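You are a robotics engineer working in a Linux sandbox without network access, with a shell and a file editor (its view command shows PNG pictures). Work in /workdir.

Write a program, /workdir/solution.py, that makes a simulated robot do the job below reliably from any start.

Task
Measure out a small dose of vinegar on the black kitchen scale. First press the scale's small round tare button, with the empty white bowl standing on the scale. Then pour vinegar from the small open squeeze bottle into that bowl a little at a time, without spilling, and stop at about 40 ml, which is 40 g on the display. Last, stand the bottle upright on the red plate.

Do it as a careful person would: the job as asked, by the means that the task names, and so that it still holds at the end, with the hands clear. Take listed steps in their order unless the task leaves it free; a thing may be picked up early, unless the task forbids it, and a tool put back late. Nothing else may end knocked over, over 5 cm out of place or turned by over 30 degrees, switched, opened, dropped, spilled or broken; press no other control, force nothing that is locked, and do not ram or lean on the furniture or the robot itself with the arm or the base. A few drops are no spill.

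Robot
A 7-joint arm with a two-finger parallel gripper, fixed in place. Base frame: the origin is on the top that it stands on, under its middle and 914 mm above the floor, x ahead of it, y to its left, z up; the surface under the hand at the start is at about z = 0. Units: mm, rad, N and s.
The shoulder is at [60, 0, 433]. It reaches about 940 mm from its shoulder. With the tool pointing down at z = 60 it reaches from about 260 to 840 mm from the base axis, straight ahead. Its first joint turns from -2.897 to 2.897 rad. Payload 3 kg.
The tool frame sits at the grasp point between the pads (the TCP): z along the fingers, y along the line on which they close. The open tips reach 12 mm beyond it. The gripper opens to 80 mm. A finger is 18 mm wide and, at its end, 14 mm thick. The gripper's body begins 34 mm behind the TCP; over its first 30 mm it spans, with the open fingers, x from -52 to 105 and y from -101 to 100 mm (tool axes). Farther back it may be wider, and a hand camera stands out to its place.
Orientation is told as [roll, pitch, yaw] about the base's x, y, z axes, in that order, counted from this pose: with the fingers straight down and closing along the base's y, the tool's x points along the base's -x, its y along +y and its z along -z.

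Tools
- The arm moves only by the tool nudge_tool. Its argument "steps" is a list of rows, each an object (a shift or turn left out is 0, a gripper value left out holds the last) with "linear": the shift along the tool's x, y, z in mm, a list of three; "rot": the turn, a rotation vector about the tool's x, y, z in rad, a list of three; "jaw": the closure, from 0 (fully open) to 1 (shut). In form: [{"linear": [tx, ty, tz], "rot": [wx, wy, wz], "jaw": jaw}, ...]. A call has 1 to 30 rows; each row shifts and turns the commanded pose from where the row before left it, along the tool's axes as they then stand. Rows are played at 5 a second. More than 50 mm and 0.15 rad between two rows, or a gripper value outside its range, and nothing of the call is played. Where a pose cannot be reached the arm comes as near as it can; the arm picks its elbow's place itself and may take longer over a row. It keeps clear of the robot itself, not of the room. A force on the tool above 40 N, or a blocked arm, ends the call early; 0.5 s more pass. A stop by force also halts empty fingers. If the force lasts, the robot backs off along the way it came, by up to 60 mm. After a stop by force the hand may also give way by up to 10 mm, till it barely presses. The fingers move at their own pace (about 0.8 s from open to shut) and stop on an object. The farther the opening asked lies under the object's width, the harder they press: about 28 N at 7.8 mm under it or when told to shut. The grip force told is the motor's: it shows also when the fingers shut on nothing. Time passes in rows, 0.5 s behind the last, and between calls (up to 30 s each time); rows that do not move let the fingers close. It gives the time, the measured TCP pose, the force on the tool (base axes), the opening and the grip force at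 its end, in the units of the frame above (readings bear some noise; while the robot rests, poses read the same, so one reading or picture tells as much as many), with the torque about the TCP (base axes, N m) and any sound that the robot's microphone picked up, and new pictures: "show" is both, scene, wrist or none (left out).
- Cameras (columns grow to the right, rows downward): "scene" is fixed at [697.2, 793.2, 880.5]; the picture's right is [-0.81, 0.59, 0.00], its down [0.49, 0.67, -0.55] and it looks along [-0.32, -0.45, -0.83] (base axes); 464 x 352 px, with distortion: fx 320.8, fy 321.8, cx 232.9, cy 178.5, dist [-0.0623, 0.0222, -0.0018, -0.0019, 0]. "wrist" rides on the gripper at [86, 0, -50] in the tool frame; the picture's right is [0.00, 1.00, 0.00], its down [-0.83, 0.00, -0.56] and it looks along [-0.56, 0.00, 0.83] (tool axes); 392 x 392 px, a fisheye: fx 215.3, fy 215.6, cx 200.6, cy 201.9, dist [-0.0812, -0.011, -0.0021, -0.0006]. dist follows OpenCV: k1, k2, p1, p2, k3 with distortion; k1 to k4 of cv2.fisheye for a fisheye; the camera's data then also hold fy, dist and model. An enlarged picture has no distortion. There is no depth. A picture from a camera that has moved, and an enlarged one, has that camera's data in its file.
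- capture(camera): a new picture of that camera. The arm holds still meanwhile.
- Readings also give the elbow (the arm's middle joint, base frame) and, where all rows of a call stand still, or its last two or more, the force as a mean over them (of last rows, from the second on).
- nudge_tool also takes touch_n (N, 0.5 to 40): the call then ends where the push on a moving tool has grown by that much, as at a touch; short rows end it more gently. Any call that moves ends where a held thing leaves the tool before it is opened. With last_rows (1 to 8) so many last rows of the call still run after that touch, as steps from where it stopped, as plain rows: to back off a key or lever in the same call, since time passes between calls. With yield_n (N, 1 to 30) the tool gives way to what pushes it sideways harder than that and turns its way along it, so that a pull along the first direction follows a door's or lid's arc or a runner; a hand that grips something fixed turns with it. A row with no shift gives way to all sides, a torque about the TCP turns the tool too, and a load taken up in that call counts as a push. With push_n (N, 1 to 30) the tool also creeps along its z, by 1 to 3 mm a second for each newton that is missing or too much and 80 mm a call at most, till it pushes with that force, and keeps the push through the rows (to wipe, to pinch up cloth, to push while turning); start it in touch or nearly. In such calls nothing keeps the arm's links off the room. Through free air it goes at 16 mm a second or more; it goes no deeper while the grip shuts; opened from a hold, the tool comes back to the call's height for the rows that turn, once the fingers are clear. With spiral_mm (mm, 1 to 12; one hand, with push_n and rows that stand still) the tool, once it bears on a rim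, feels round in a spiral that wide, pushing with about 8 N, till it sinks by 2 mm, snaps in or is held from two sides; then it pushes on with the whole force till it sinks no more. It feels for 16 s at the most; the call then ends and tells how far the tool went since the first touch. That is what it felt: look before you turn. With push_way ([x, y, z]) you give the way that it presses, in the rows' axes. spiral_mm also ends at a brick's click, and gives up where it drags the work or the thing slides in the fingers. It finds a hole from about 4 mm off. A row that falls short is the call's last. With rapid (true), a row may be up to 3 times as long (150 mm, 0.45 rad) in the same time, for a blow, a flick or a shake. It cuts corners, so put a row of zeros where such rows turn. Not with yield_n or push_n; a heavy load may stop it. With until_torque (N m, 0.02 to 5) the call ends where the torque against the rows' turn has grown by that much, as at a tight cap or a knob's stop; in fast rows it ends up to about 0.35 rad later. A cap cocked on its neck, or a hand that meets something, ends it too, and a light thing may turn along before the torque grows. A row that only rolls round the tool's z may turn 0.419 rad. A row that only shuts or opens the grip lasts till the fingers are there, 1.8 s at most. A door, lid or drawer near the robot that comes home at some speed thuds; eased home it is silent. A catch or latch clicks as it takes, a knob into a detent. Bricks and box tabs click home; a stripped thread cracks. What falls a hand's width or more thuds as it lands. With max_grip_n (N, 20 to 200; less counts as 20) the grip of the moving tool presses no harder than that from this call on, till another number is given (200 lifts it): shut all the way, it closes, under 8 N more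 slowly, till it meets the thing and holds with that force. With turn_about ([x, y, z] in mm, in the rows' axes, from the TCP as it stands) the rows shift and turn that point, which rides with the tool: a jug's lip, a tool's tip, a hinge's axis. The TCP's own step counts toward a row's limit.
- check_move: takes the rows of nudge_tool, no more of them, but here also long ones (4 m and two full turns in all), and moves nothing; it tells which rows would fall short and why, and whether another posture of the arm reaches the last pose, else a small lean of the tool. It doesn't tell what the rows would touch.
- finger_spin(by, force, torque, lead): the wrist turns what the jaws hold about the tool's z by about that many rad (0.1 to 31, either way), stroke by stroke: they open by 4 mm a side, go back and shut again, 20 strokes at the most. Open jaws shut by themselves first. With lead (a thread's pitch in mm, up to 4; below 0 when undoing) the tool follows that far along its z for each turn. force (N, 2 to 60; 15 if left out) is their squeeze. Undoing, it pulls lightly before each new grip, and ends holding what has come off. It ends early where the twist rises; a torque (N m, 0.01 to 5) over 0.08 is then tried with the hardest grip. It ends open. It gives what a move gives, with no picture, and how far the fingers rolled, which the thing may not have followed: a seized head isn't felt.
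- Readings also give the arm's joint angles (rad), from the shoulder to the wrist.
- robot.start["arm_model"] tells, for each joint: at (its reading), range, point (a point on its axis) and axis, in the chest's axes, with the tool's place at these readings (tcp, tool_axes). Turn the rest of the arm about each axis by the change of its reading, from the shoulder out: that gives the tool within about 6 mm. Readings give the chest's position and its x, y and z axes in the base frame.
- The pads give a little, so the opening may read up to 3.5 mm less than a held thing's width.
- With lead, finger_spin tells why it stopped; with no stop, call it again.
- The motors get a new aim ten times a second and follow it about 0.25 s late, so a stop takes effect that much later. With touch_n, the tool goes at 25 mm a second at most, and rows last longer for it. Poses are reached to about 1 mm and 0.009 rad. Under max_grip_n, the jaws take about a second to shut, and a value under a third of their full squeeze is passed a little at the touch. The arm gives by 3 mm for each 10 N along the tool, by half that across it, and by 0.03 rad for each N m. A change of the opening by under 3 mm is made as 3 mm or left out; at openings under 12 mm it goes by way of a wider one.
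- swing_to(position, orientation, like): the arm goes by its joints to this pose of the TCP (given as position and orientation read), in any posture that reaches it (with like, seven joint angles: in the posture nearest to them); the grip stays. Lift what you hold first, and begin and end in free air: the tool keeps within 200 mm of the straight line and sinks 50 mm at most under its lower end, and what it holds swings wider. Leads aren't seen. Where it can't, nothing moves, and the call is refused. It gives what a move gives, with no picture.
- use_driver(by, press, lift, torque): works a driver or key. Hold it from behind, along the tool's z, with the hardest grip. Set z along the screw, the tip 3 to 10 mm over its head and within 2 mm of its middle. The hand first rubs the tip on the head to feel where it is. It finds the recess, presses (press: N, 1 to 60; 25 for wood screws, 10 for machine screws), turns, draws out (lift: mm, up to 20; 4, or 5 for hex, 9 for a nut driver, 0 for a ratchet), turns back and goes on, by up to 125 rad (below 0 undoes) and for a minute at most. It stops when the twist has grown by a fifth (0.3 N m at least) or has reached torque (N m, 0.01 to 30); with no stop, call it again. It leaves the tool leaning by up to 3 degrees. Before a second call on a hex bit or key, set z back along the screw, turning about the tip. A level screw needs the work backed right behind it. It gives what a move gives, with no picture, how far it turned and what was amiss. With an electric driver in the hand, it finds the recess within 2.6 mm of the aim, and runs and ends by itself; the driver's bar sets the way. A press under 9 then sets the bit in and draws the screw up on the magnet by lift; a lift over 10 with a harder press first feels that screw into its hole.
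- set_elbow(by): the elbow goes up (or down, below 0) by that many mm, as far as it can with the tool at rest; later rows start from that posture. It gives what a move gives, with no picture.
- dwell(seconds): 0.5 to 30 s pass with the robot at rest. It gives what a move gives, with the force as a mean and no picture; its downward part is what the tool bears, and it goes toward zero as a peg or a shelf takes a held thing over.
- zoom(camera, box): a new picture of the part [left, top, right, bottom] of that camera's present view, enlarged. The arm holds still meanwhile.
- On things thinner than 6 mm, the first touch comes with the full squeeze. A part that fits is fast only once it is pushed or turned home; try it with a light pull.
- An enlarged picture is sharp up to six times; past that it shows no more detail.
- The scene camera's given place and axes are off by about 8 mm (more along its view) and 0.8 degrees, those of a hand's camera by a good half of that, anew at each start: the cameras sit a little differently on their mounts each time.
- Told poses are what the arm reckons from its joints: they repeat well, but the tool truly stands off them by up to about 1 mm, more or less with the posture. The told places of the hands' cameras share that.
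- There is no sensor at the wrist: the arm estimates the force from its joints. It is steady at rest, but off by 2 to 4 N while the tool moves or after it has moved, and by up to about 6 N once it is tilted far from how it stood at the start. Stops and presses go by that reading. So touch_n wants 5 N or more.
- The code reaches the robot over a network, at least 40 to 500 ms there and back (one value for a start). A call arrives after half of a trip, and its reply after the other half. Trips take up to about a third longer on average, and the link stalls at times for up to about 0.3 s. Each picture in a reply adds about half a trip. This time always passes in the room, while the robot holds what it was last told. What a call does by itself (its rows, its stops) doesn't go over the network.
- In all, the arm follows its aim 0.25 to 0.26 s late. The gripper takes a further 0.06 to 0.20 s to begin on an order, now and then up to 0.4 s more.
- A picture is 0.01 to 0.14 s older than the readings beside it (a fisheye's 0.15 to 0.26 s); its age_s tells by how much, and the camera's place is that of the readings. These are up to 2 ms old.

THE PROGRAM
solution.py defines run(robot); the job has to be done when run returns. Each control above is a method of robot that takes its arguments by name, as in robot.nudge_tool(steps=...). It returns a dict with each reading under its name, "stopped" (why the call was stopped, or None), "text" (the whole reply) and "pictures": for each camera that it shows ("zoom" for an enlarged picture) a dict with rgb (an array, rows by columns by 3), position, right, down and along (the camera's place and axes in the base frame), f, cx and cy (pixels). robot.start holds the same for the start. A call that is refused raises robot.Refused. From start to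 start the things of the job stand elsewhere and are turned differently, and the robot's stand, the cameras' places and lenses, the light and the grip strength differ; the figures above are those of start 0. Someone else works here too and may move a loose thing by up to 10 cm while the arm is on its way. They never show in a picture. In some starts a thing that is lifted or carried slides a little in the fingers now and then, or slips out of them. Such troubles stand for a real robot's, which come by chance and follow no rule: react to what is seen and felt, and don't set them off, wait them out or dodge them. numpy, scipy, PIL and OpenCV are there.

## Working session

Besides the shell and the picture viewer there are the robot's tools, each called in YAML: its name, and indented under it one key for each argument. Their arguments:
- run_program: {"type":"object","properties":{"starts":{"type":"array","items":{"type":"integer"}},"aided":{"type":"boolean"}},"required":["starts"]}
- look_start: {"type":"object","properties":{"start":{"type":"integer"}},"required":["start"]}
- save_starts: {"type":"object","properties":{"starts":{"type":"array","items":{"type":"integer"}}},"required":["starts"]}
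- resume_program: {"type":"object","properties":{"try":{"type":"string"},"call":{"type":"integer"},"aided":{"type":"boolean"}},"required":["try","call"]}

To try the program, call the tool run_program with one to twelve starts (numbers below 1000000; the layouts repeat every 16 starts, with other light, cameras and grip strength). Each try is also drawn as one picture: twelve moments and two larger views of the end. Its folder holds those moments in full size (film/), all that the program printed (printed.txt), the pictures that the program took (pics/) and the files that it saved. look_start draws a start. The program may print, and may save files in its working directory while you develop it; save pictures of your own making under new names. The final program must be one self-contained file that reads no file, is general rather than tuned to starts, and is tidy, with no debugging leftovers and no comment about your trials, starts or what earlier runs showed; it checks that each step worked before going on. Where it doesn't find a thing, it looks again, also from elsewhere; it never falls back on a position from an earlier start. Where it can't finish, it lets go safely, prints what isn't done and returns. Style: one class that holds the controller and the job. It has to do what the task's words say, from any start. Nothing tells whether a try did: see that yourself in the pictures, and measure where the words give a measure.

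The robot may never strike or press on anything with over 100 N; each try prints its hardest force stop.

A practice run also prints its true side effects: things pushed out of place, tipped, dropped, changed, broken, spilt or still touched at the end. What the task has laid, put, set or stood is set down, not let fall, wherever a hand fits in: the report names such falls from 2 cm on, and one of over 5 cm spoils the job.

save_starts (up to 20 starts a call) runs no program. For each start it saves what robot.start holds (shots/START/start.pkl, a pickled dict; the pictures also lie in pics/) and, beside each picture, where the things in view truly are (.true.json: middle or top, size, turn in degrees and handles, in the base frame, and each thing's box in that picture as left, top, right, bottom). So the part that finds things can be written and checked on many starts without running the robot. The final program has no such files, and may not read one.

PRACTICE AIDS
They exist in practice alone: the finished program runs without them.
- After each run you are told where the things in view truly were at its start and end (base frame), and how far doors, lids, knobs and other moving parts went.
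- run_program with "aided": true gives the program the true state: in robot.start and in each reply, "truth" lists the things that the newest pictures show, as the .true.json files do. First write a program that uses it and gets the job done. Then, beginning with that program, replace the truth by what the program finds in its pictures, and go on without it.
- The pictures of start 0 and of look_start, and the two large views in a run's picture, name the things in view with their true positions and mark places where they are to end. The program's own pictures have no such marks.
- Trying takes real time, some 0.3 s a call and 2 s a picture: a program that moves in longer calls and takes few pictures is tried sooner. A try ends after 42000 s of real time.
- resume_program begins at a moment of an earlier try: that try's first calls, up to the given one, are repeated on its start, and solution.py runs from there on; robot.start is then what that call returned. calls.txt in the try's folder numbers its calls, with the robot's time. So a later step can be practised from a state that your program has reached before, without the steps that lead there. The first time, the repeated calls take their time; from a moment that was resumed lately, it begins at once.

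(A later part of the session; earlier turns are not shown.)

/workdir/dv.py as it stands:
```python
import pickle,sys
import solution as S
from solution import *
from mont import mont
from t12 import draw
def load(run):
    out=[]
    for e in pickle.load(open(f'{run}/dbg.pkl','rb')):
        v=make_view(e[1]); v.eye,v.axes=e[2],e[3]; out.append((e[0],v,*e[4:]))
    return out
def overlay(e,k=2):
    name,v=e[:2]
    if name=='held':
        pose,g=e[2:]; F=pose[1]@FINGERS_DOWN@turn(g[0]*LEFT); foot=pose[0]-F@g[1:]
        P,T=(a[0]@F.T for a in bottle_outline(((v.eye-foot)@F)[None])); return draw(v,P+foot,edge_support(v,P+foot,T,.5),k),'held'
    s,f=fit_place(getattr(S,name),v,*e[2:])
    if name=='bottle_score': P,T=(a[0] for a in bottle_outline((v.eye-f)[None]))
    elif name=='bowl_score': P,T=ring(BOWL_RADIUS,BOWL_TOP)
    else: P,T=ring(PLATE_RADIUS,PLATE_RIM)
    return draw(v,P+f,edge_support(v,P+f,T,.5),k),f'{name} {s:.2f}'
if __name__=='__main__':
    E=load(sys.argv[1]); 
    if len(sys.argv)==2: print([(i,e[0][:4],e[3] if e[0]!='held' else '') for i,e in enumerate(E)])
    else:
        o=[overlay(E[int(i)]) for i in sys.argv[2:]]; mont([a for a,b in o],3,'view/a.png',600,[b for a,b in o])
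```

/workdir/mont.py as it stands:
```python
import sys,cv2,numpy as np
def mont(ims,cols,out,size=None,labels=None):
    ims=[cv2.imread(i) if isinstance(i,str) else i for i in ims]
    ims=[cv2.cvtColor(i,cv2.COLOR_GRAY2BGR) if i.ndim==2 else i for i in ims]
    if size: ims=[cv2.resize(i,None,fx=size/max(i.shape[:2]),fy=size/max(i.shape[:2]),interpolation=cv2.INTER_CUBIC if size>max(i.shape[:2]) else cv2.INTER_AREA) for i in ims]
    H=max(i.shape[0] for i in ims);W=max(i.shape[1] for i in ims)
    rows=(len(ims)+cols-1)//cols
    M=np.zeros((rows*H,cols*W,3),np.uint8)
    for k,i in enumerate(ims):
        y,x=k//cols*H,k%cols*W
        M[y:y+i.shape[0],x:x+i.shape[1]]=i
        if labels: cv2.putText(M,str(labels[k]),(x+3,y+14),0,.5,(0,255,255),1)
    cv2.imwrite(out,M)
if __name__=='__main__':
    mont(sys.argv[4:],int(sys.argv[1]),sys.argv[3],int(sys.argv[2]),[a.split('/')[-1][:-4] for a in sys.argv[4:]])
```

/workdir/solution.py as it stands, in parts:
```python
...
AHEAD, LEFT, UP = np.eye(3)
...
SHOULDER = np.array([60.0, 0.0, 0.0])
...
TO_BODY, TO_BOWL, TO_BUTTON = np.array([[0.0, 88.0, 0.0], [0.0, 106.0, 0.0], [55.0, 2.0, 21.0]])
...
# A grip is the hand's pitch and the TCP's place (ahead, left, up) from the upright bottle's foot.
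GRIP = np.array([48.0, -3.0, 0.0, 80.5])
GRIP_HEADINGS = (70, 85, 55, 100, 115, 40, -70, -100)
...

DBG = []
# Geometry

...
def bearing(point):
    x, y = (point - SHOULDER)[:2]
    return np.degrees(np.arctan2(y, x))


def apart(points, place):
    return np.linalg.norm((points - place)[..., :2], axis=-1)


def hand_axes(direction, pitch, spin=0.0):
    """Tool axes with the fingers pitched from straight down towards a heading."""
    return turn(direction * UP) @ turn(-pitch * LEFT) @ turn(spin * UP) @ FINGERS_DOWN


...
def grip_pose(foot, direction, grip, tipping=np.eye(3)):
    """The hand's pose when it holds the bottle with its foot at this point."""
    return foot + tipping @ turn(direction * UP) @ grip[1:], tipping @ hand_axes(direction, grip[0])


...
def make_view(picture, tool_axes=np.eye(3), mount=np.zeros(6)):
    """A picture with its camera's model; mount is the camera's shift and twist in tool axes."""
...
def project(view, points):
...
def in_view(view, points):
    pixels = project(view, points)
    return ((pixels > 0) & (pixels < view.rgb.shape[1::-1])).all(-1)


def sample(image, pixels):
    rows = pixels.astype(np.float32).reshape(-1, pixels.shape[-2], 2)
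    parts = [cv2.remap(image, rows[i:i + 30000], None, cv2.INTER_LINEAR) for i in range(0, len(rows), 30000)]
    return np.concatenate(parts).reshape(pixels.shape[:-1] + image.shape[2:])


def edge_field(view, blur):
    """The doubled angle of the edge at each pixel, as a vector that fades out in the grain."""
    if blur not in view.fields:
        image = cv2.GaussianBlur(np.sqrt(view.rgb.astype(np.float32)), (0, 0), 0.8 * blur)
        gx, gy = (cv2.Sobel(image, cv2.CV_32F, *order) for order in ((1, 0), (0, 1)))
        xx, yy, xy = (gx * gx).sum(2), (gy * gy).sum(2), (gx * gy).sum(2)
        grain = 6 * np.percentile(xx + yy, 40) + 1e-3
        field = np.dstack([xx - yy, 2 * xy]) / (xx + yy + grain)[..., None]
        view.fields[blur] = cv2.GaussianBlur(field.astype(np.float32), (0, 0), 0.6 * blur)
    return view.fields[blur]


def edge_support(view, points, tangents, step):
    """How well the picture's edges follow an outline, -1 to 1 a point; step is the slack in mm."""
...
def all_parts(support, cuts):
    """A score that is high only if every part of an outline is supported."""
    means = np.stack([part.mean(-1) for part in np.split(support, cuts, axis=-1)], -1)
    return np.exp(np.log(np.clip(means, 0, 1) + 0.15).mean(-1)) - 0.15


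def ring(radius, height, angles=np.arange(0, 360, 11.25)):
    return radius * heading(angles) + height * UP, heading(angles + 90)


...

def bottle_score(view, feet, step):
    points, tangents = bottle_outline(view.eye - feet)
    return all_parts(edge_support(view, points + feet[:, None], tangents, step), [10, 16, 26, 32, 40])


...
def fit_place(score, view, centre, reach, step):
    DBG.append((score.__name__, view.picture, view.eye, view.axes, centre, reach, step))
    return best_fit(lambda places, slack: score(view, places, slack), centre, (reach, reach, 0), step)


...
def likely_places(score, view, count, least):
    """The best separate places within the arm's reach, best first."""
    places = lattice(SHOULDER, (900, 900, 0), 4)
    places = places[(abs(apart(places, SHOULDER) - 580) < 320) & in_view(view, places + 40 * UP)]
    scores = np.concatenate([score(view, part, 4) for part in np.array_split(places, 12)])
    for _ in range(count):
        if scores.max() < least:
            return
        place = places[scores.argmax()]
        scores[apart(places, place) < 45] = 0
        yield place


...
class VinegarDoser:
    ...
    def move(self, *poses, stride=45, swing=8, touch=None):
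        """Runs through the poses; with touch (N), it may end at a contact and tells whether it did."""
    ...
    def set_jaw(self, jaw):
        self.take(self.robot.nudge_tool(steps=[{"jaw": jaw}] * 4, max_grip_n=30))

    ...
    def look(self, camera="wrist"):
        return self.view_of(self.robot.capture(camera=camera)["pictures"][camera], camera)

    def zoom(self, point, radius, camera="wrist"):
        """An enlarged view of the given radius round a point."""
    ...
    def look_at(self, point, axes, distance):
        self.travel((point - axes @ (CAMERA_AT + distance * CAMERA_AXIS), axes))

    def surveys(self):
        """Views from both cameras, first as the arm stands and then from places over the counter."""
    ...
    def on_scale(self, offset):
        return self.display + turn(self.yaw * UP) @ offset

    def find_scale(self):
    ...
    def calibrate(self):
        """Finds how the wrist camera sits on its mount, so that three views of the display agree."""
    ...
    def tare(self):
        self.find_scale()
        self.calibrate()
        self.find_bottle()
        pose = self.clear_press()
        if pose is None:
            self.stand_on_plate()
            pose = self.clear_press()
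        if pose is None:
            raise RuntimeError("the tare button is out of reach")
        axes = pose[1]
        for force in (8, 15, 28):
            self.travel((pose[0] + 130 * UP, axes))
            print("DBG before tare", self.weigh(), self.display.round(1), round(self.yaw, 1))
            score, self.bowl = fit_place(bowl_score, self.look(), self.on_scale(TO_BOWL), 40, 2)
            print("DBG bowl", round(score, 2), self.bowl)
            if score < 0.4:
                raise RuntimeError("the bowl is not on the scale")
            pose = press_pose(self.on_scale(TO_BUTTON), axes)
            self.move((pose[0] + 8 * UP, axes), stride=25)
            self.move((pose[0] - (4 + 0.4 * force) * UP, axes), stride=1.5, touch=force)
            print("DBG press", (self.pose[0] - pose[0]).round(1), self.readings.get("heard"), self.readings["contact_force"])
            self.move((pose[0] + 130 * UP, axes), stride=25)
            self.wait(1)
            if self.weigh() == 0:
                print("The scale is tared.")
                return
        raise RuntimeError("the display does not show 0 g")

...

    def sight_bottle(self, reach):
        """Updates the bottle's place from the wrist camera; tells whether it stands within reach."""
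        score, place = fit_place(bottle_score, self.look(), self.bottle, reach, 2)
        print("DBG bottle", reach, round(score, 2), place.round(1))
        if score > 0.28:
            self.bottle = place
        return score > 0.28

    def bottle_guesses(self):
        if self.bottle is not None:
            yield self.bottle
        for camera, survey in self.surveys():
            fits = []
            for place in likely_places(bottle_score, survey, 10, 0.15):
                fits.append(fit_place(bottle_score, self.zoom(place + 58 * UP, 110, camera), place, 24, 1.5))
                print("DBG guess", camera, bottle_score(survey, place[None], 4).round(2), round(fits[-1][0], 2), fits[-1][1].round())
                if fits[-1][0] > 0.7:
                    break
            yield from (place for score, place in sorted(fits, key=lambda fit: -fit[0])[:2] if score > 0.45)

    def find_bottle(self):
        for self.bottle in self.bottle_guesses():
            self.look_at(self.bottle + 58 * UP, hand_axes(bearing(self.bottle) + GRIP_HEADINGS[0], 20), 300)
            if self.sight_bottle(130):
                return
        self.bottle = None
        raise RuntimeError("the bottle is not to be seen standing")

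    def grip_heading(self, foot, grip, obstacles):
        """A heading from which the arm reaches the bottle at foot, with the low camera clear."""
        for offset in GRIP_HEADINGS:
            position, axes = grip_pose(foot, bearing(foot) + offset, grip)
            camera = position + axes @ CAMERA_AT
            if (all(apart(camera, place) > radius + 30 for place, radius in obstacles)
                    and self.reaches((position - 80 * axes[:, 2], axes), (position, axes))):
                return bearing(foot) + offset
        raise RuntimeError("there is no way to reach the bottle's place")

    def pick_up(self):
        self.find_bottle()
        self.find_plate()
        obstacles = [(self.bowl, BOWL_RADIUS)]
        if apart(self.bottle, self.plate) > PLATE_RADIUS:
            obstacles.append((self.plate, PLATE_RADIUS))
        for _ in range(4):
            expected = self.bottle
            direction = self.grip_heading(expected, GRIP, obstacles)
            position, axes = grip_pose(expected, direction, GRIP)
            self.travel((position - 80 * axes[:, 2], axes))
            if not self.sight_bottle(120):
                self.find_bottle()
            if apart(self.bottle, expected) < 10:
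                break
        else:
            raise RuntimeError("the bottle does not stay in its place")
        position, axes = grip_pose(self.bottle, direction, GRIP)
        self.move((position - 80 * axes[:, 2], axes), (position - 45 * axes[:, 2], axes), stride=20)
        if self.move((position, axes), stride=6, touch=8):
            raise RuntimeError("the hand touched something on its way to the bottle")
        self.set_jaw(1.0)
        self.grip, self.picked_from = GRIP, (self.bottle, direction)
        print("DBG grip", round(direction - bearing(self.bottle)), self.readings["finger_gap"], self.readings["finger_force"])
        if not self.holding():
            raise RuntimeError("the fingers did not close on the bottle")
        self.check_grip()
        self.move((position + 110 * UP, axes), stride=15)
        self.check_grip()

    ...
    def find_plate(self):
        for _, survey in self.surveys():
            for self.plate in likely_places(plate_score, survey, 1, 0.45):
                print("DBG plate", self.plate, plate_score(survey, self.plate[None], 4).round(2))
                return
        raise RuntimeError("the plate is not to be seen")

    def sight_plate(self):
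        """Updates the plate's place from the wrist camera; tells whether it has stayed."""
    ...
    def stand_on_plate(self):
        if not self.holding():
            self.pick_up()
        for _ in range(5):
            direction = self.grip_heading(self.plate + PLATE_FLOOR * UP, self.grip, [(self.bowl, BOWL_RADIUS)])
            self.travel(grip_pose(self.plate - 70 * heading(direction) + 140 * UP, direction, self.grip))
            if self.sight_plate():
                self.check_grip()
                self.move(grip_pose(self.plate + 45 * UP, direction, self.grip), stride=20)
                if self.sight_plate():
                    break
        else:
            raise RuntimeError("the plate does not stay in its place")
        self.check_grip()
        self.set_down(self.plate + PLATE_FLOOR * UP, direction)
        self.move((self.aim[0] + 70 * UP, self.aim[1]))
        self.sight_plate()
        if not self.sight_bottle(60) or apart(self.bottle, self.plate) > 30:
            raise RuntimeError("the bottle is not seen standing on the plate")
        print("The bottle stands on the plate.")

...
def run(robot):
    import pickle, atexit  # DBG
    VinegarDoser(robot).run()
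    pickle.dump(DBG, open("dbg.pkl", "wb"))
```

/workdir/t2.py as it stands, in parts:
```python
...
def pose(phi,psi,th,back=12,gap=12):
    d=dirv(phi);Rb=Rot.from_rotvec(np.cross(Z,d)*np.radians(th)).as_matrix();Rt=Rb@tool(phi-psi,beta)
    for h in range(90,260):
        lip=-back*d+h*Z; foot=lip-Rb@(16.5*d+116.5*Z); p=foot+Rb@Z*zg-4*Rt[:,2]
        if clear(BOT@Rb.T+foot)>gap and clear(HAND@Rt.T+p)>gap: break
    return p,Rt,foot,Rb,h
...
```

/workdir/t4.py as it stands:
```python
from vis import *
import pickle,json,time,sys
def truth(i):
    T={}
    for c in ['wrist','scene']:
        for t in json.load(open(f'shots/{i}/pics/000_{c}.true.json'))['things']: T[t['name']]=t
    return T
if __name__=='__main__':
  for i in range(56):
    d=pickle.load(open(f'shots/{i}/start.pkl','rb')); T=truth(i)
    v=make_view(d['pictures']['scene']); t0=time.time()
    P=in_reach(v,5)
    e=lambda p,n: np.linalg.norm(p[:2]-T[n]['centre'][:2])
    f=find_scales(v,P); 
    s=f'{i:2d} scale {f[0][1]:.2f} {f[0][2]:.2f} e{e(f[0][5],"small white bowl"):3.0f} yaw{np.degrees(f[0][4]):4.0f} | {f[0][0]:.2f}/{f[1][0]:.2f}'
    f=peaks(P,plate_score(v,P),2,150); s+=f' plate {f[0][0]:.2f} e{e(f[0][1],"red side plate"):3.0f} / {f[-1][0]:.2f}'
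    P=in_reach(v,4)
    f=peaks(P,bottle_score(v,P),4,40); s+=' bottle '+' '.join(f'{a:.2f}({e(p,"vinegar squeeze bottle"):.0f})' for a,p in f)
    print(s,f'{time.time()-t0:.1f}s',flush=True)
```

View /workdir/view/a.png

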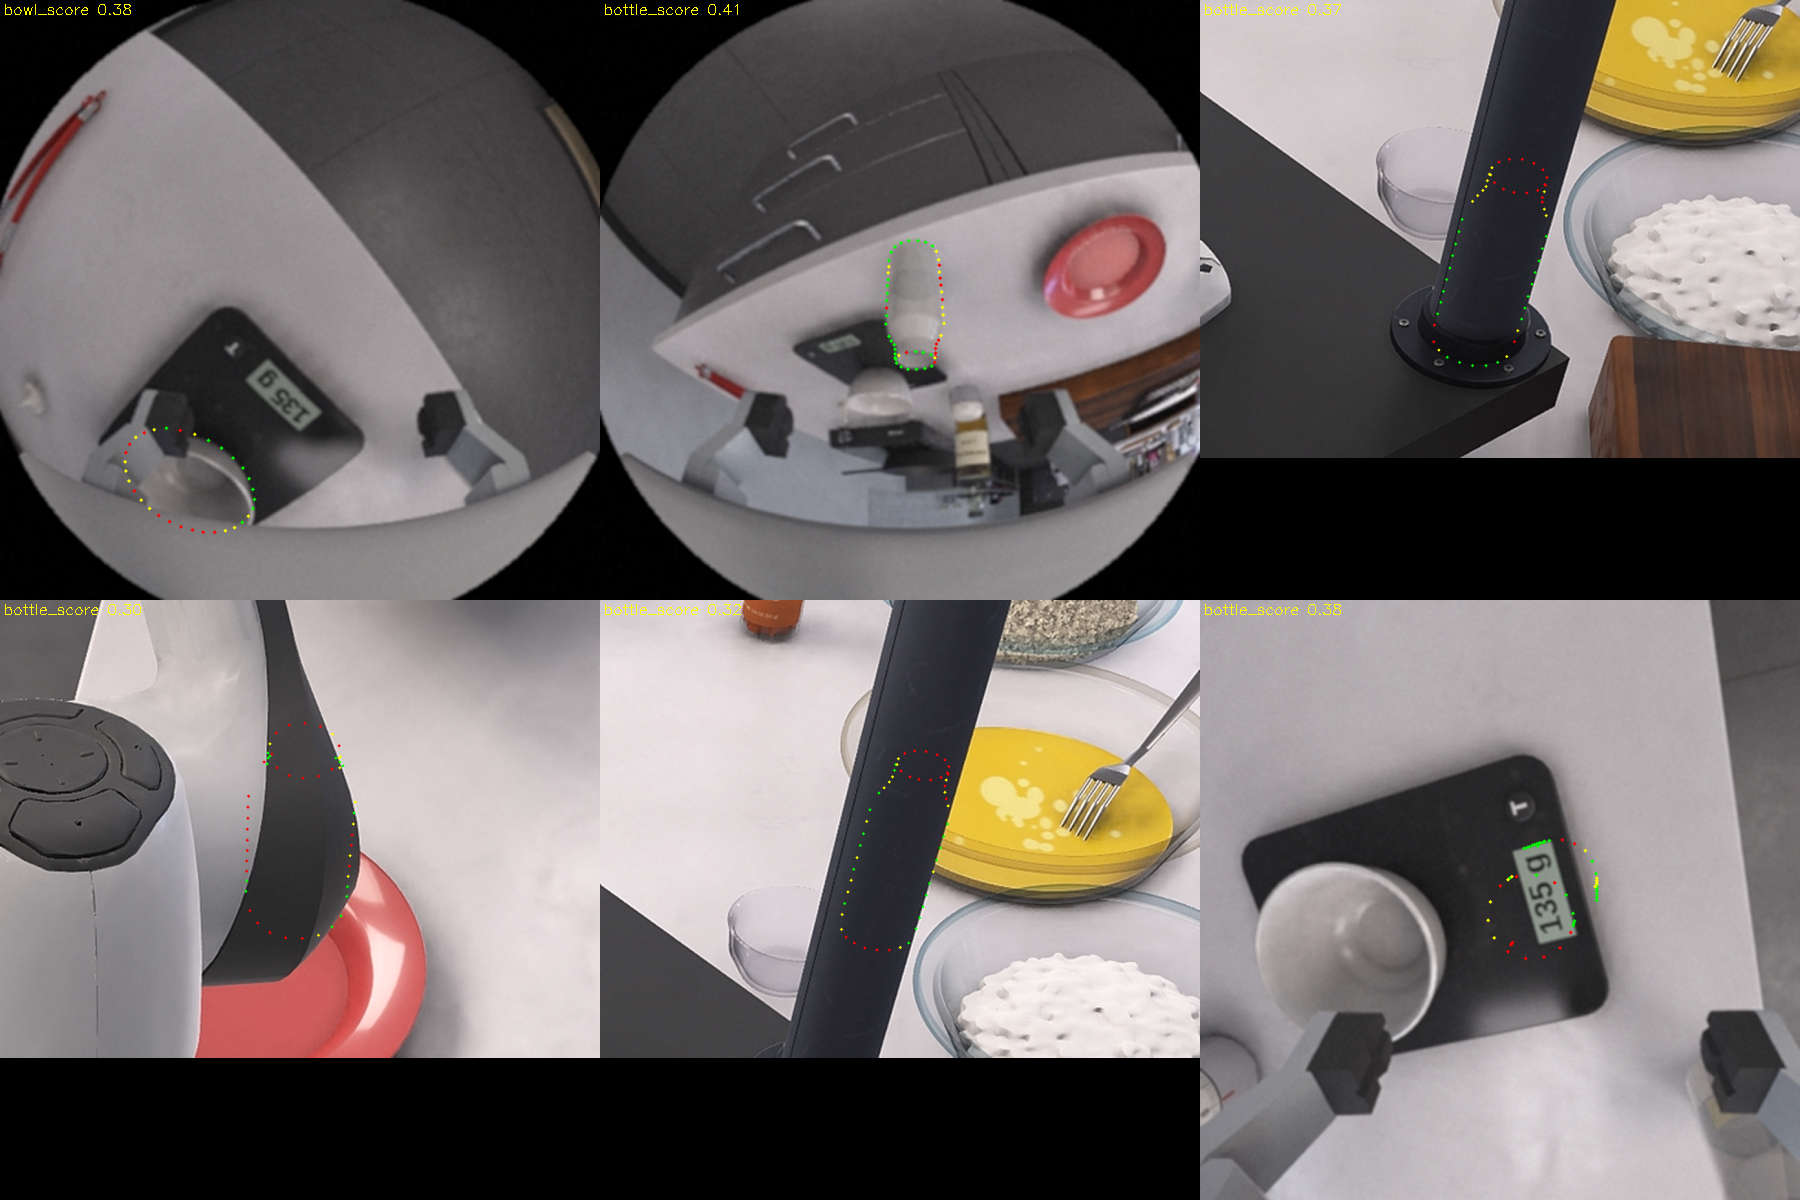

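```bash
cd /workdir && python3 - <<'E'
s=open('solution.py').read()
def rep(a,b,n=1):
    global s
    assert s.count(a)==n,(a,s.count(a))
    s=s.replace(a,b)
rep('''    return all_parts(edge_support(view, points + feet[:, None], tangents, step), [10, 16, 26, 32, 40])
''','''    shape = all_parts(edge_support(view, points + feet[:, None], tangents, step), [10, 16, 26, 32, 40])
    inside = np.vstack([ring(31, 0, np.arange(0, 360, 60))[0], np.outer((10, 25, 70, 80, 90), UP)])
    return shape * sample(paleness(view), project(view, inside + feet[:, None])).mean(-1) ** 2
''')
rep('''def bottle_score(''','''def paleness(view):
    """1 where the picture is as light and colourless as the counter, 0 where it is dark or coloured."""
    least = cv2.GaussianBlur(view.rgb.min(2).astype(np.float32), (0, 0), 1)
    return np.clip(least / np.percentile(least, 90) * 6 - 2, 0, 1).astype(np.float32)


def bottle_score(''')
rep("grain = 6 * np.percentile(xx + yy, 40) + 1e-3","grain = GR[0] * np.percentile(xx + yy, 40) + 1e-3")
rep("DBG = []\n","DBG = []; GR = [6]\n")
rep('''    places = places[(abs(apart(places, SHOULDER) - 580) < 320) & in_view(view, places + 40 * UP)]''',
'''    places = places[(abs(apart(places, SHOULDER) - 580) < 320) & (places[:, 0] > -100)]
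    places = places[in_view(view, places + 40 * UP)]''')
open('solution.py','w').write(s)
E
cat > t13.py <<'E'
import pickle,time,json,sys
import solution as S
from solution import *
from t4 import truth
for gr in (6,3,1.5):
  S.GR[0]=gr
  for cam in ('scene','wrist'):
    out=[]
    for i in range(0,40):
        d=pickle.load(open(f'shots/{i}/start.pkl','rb')); T=truth(i); b=np.array(T['vinegar squeeze bottle']['centre'])
        v=make_view(d['pictures'][cam])
        c=list(likely_places(bottle_score,v,6,.05)); sc=bottle_score(v,np.array(c),4); ok=apart(np.array(c),b)<45
        out.append((ok.argmax() if ok.any() else 9,sc[ok].max() if ok.any() else 0,sc[~ok].max()))
    out=np.array(out); print(gr,cam,''.join(str(int(a)) for a in out[:,0]),np.percentile(out[:,1],[0,10,50]).round(2),np.percentile(out[:,2],[50,90,100]).round(2),flush=True)
E
python3 t13.py
```

```text
6 scene 0010000000000000000000000010000000000010 [0.26 0.29 0.51] [0.32 0.37 0.47]
6 wrist 0000000000100000000000000000001004000000 [0.18 0.27 0.47] [0.25 0.3  0.34]
3 scene 0010000000000000000010000000000000000000 [0.31 0.33 0.55] [0.35 0.41 0.51]
3 wrist 0000000000000000000000000000001004000000 [0.22 0.3  0.51] [0.27 0.33 0.44]
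1.5 scene 0010000000000000000010000000000010000000 [0.34 0.37 0.58] [0.37 0.44 0.54]
1.5 wrist 0000000000010000000000000000001004000000 [0.25 0.32 0.53] [0.29 0.36 0.52]
```

```bash
cd /workdir && python3 - <<'E'
s=open('solution.py').read()
def rep(a,b,n=1):
    global s
    assert s.count(a)==n,(a,s.count(a))
    s=s.replace(a,b)
rep("GR = [6]","GR = [3]")
rep('''        self.find_scale()
        self.calibrate()
        self.find_bottle()
''','''        self.find_plate()
        self.bottle = next(self.bottle_guesses(), None)
        self.find_scale()
        self.calibrate()
        score, self.bowl = fit_place(bowl_score, self.look(), self.on_scale(TO_BOWL), 40, 2)
        print("DBG bowl", round(score, 2), self.bowl)
        if score < 0.5:
            raise RuntimeError("the bowl is not on the scale")
        self.find_bottle()
''')
rep('''            score, self.bowl = fit_place(bowl_score, self.look(), self.on_scale(TO_BOWL), 40, 2)
            print("DBG bowl", round(score, 2), self.bowl)
            if score < 0.4:
                raise RuntimeError("the bowl is not on the scale")
''','')
rep('''        self.find_bottle()
        self.find_plate()
        obstacles''','''        self.find_bottle()
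        score, place = fit_place(plate_score, self.look(), self.plate, 130, 4)
        print("DBG plate", round(score, 2), place)
        if score > 0.5:
            self.plate = place
        obstacles''')
rep("likely_places(bottle_score, survey, 10, 0.15)","likely_places(bottle_score, survey, 5, 0.2)")
rep("if fits[-1][0] > 0.7:","if fits[-1][0] > 0.6:")
rep('''    import pickle, atexit  # DBG
''','''    import pickle; np.set_printoptions(suppress=True, precision=2, legacy="1.25")  # DBG
''')
open('solution.py','w').write(s)
E
```

```text
(no output)
```

run_program:
  starts: [0]

```text
start 0: the program ran to its end; ended at 118 s after 89 calls; force stops 0; side effects: none; picture: runs/008_start0/film.png
truly, at the start (base frame, mm): kitchen scale tare button middle [631.0, 628.0, 19.0], slid to -0.0 (shut 0.0, open 2.0); vinegar squeeze bottle middle [551.0, 414.0, 58.0], turned 133.0 degrees; small white bowl middle [517.0, 655.0, 46.0], turned 45.0 degrees; red side plate middle [342.0, 326.0, 14.0], turned -175.0 degrees; dial middle [325.0, 721.0, 48.0], turned to 0.0 degrees (shut 0.0, open 355.0); kitchen timer middle [325.0, 721.0, 17.0], turned 35.0 degrees; kitchen scale middle [530.0, 643.0, 9.0], turned 49.0 degrees; lid middle [223.0, 873.0, 264.0], turned 45.0 degrees
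truly, at the end (base frame, mm): kitchen scale tare button middle [632.0, 629.0, 19.0], slid to -0.0 (shut 0.0, open 2.0); vinegar squeeze bottle middle [551.0, 414.0, 58.0], turned 133.0 degrees; small white bowl middle [517.0, 655.0, 46.0], turned 45.0 degrees; red side plate middle [342.0, 326.0, 14.0], turned -175.0 degrees; kitchen scale middle [531.0, 643.0, 9.0], turned 49.0 degrees; dial middle [325.0, 721.0, 48.0], turned to 0.0 degrees (shut 0.0, open 355.0)
truly, parts that move: kitchen scale tare button slides from 0 (shut) to 2 (open) mm: -0 at the start, -0 to 1.7 on the way, -0 at the end; dial turns from 0 (shut) to 355 (open) degrees: 0 at the start, 0 to 0 on the way, 0 at the end; pan unit top drawer slides from 0 (shut) to 460 (open) mm: 0 at the start, 0 to 0 on the way, 0 at the end
DBG plate [352. 340.   0.] [0.98]
DBG guess scene [0.43] 0.66 [557. 420.   0.]
DBG scale 0.92 0.73 [0.93, 0.36] [516. 648.   0.] [594.5 584.4   0. ] 48.6
DBG display 1.0 [595.6 584.8   0. ] 49.3
DBG display 1.0 [598.6 585.9   0. ] 49.3
DBG display 1.0 [597.9 588.9   0. ] 49.3
DBG calib [ -1.17   0.49  -1.29  -0.01  -0.08  -0.02 596.67 587.09  49.38] 0.06 0.12
DBG bowl 0.67 [521.72 653.61   0.  ]
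DBG bottle 130 0.42 [553.6 414.    0. ]
DBG room -50 43
DBG before tare 135 [597.4 586.    0. ] 49.4
DBG move [639. 583.  32.] 5.0 0.4 stopped in row 15: the force on the tool changed by as much as was asked; the commanded pose now lies on the row's line, as far along as the tool got [0.742, 1.529, 0.216, 0.681, -0.885, 0.721, -1.937] [1.3, 0.1, 4.5]
DBG press [ 0.4  1.4 -2.5] click [1.3, 0.1, 4.5]
The scale is tared.
DBG bottle 130 0.42 [553.6 415.    0. ]
DBG plate 0.98 [353. 322.   0.]
DBG bottle 120 0.41 [538.1 446.5   0. ]
DBG bottle 120 0.49 [552.1 416.    0. ]
DBG bottle 120 0.4 [538.1 446.    0. ]
DBG bottle 120 0.48 [552.1 416.    0. ]
Trouble: the bottle does not stay in its place
DBG bottle 130 0.41 [553.1 415.    0. ]
DBG plate 0.98 [353. 322.   0.]
DBG bottle 120 0.42 [540.1 442.    0. ]
DBG bottle 120 0.49 [551.6 417.    0. ]
DBG bottle 120 0.41 [540.6 442.5   0. ]
DBG bottle 120 0.47 [548.1 425.5   0. ]
Trouble: the bottle does not stay in its place
DBG bottle 130 0.4 [553.1 413.    0. ]
DBG plate 0.98 [354. 322.   0.]
DBG bottle 120 0.44 [549.1 422.5   0. ]
DBG bottle 120 0.43 [537.6 447.    0. ]
DBG bottle 120 0.48 [548.6 424.5   0. ]
DBG bottle 120 0.47 [546.1 429.5   0. ]
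DBG move [547. 427.  80.] 11.9 0.4 stopped in row 10: the force on the tool changed by as much as was asked; the commanded pose now lies on the row's line, as far along as the tool got [-0.141, 1.129, 0.77, 1.817, 0.342, 0.447, -1.97] [1.9, -0.6, -0.7]
Trouble: the hand touched something on its way to the bottle
DBG bottle 130 0.39 [553.1 414.    0. ]
DBG plate 0.98 [353. 322.   0.]
DBG bottle 120 0.47 [549.1 423.    0. ]
DBG move [550. 420.  80.] 6.7 0.2 stopped in row 12: the force on the tool changed by as much as was asked; the commanded pose now lies on the row's line, as far along as the tool got [-0.154, 1.143, 0.777, 1.82, 0.344, 0.431, -1.979] [2.2, -1.5, 1.0]
Trouble: the hand touched something on its way to the bottle
Not done: pour 40 g of vinegar; stand the bottle on the plate
```

```bash
cd /workdir && python3 dv.py runs/008_start0 && python3 dv.py runs/008_start0 1 3 5 6 7 8
```

```text
[(0, 'bott', 24), (1, 'bowl', 40), (2, 'bott', 130), (3, 'bott', 130), (4, 'plat', 130), (5, 'bott', 120), (6, 'bott', 120), (7, 'bott', 120), (8, 'bott', 120), (9, 'bott', 130), (10, 'plat', 130), (11, 'bott', 120), (12, 'bott', 120), (13, 'bott', 120), (14, 'bott', 120), (15, 'bott', 130), (16, 'plat', 130), (17, 'bott', 120), (18, 'bott', 120), (19, 'bott', 120), (20, 'bott', 120), (21, 'bott', 130), (22, 'plat', 130), (23, 'bott', 120)]
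```

View /workdir/view/a.png

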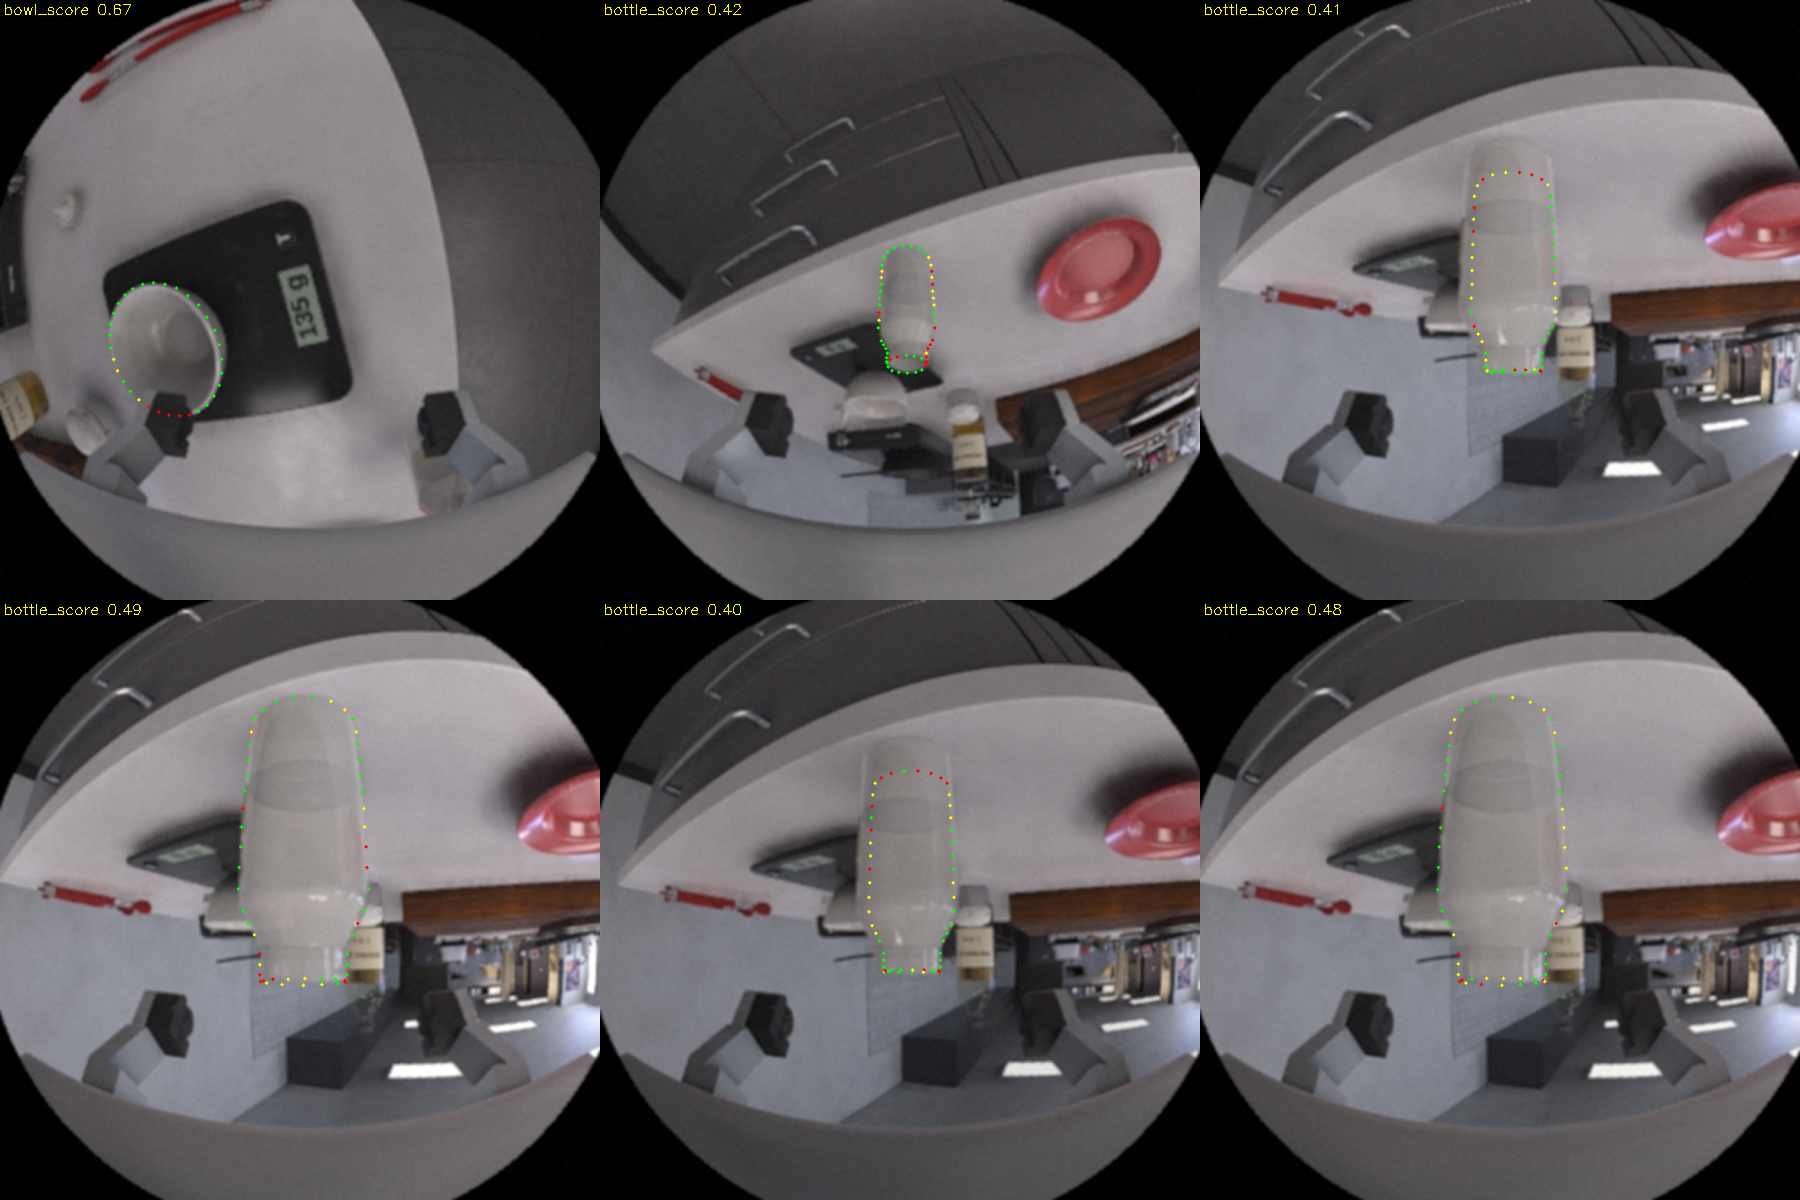

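```bash
cd /workdir && python3 - <<'E'
s=open('solution.py').read()
def rep(a,b,n=1):
    global s
    assert s.count(a)==n,(a,s.count(a))
    s=s.replace(a,b)
def between(a,b,new):
    global s
    i=s.index(a); j=s.index(b,i); s=s[:i]+new+s[j:]
rep("GRIP = np.array([48.0, -3.0, 0.0, 80.5])","GRIP = np.array([48.0, -5.0, 0.0, 83.0])")
between("    def sight_bottle(","    def grip_heading(",'''    def inspect_bottle(self, place, reach, camera="wrist"):
        fit = fit_place(bottle_score, self.zoom(place + 58 * UP, 80 + reach, camera), place, reach, 1.5)
        print("DBG bottle", camera, reach, round(fit[0], 2), fit[1].round(1))
        return fit

    def sight_bottle(self):
        """Updates the bottle's place from the wrist camera; tells whether it is there or near by."""
        score, place = self.inspect_bottle(self.bottle, 30)
        if score < 0.5:
            score, place = self.inspect_bottle(fit_place(bottle_score, self.look(), self.bottle, 130, 2)[1], 30)
        if score > 0.45:
            self.bottle = place
        return score > 0.45

    def bottle_guesses(self):
        if self.bottle is not None:
            yield self.bottle
        for camera, survey in self.surveys():
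            fits = []
            for place in likely_places(bottle_score, survey, 5, 0.2):
                fits.append(self.inspect_bottle(place, 24, camera))
                if fits[-1][0] > 0.6:
                    break
            yield from (place for score, place in sorted(fits, key=lambda fit: -fit[0])[:2] if score > 0.45)

    def find_bottle(self):
        for self.bottle in self.bottle_guesses():
            self.look_at(self.bottle + 58 * UP, hand_axes(bearing(self.bottle) + GRIP_HEADINGS[0], 15), 300)
            if self.sight_bottle():
                return
        self.bottle = None
        raise RuntimeError("the bottle is not to be seen standing")

''')
between("        for _ in range(4):\n            expected = self.bottle","        self.set_jaw(1.0)",'''        for _ in range(4):
            expected = self.bottle
            direction = self.grip_heading(expected, GRIP, obstacles)
            self.look_at(expected + 58 * UP, hand_axes(direction, 15), 200)
            if not self.sight_bottle():
                self.find_bottle()
            elif apart(self.bottle, expected) < 10:
                position, axes = grip_pose(self.bottle, direction, GRIP)
                self.move((position - 85 * axes[:, 2], axes), (position - 60 * axes[:, 2], axes), stride=20)
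                if self.inspect_bottle(self.bottle, 3)[0] > 0.3:
                    break
        else:
            raise RuntimeError("the bottle does not stay in its place")
        if self.move((position, axes), stride=5, touch=7):
            if np.linalg.norm(self.pose[0] - position) > 6:
                raise RuntimeError("the hand touched something on its way to the bottle")
            self.move((self.aim[0] - 3 * axes[:, 2], axes))
''')
rep("self.move((position + 110 * UP, axes), stride=15)","self.move((self.aim[0] + 110 * UP, axes), stride=15)")
rep('''        self.move((self.aim[0] + 70 * UP, self.aim[1]))
        self.sight_plate()
        if not self.sight_bottle(60) or''','''        self.look_at(self.bottle + 58 * UP, hand_axes(direction, 15), 300)
        self.sight_plate()
        if not self.sight_bottle() or''')
open('solution.py','w').write(s)
E
```

```text
(no output)
```

run_program:
  starts: [0]

```text
start 0: the program ran to its end; ended at 366 s after 406 calls; force stops 0; side effects: none; picture: runs/009_start0/film.png
truly, at the start (base frame, mm): kitchen scale tare button middle [631.0, 628.0, 19.0], slid to -0.0 (shut 0.0, open 2.0); vinegar squeeze bottle middle [551.0, 414.0, 58.0], turned 133.0 degrees; small white bowl middle [517.0, 655.0, 46.0], turned 45.0 degrees; red side plate middle [342.0, 326.0, 14.0], turned -175.0 degrees; dial middle [325.0, 721.0, 48.0], turned to 0.0 degrees (shut 0.0, open 355.0); kitchen timer middle [325.0, 721.0, 17.0], turned 35.0 degrees; kitchen scale middle [530.0, 643.0, 9.0], turned 49.0 degrees; lid middle [223.0, 873.0, 264.0], turned 45.0 degrees
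truly, at the end (base frame, mm): kitchen scale tare button middle [631.0, 629.0, 19.0], slid to -0.0 (shut 0.0, open 2.0); vinegar squeeze bottle middle [347.0, 321.0, 63.0], turned 144.0 degrees; small white bowl middle [517.0, 655.0, 46.0], turned 45.0 degrees; red side plate middle [342.0, 326.0, 14.0], turned -175.0 degrees
truly, parts that move: kitchen scale tare button slides from 0 (shut) to 2 (open) mm: -0 at the start, -0 to 1.4 on the way, -0 at the end; dial turns from 0 (shut) to 355 (open) degrees: 0 at the start, 0 to 0 on the way, 0 at the end; pan unit top drawer slides from 0 (shut) to 460 (open) mm: 0 at the start, 0 to 0 on the way, 0 at the end; induction plate heat dial turns from 210 (shut) to 0 (open) degrees: 210 at the start, 210 to 210 on the way, 210 at the end
 [517.6 668.4   0. ]
DBG bottle scene 24 0.17 [ 296.4 -242.     0. ]
DBG bottle scene 24 0.21 [-119.2 -378.9    0. ]
DBG bottle wrist 24 0.46 [344.  325.4   0. ]
DBG bottle wrist 24 0.15 [488.5 791.2   0. ]
DBG bottle wrist 30 0.46 [344.4 324.6   0. ]
DBG bottle wrist 30 0.46 [344.4 324.8   0. ]
DBG plate 0.86 [346. 320.   0.]
DBG bottle wrist 30 0.45 [342.1 331.5   0. ]
DBG bottle wrist 30 0.47 [341.6 331.6   0. ]
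DBG bottle wrist 3 0.27 [344.6 326.4   0. ]
DBG bottle wrist 30 0.46 [345.  325.2   0. ]
DBG bottle wrist 30 0.46 [345.1 325.6   0. ]
DBG bottle wrist 3 0.26 [344.8 326.    0. ]
DBG bottle wrist 30 0.48 [342.9 331.6   0. ]
DBG bottle wrist 30 0.48 [342.1 331.4   0. ]
DBG bottle wrist 3 0.26 [345.1 326.5   0. ]
DBG bottle wrist 30 0.45 [345.1 325.4   0. ]
DBG bottle wrist 30 0.45 [345.1 325.1   0. ]
DBG bottle wrist 3 0.25 [344.4 327.    0. ]
Trouble: the bottle does not stay in its place
DBG bottle wrist 30 0.47 [344.4 324.4   0. ]
DBG bottle wrist 30 0.47 [344.5 324.1   0. ]
DBG plate 0.86 [346. 320.   0.]
DBG bottle wrist 30 0.45 [344.9 325.6   0. ]
DBG bottle wrist 30 0.48 [342.  331.5   0. ]
DBG bottle wrist 3 0.28 [345.  326.2   0. ]
DBG bottle wrist 30 0.45 [345.  325.1   0. ]
DBG bottle wrist 30 0.44 [342.  330.9   0. ]
DBG bottle wrist 30 0.47 [343.9 325.1   0. ]
DBG bottle wrist 30 0.46 [344.  325.2   0. ]
DBG bottle wrist 30 0.48 [342.1 331.2   0. ]
DBG bottle wrist 30 0.47 [342.  331.5   0. ]
DBG bottle wrist 3 0.25 [345.  326.2   0. ]
DBG bottle wrist 30 0.45 [345.  325.1   0. ]
DBG bottle wrist 30 0.45 [342.  330.4   0. ]
DBG bottle wrist 3 0.24 [344.2 327.4   0. ]
Trouble: the bottle does not stay in its place
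DBG bottle wrist 30 0.47 [344.2 325.1   0. ]
DBG bottle wrist 30 0.48 [344.  325.8   0. ]
DBG plate 0.87 [346. 321.   0.]
DBG bottle wrist 30 0.46 [341.8 331.4   0. ]
DBG bottle wrist 30 0.46 [342.  331.1   0. ]
DBG bottle wrist 3 0.26 [344.6 326.6   0. ]
DBG bottle wrist 30 0.45 [342.4 329.6   0. ]
DBG bottle wrist 30 0.44 [342.1 330.    0. ]
DBG bottle wrist 30 0.46 [344.2 325.5   0. ]
DBG bottle wrist 30 0.46 [344.5 325.1   0. ]
DBG bottle wrist 30 0.48 [343.  331.1   0. ]
DBG bottle wrist 30 0.47 [341.9 331.5   0. ]
DBG bottle wrist 3 0.26 [344.5 326.6   0. ]
DBG bottle wrist 30 0.45 [344.9 325.1   0. ]
DBG bottle wrist 30 0.44 [342.  330.8   0. ]
DBG bottle wrist 30 0.47 [344.1 324.8   0. ]
DBG bottle wrist 30 0.46 [343.8 325.2   0. ]
Trouble: the bottle does not stay in its place
Not done: stand the bottle on the plate
```

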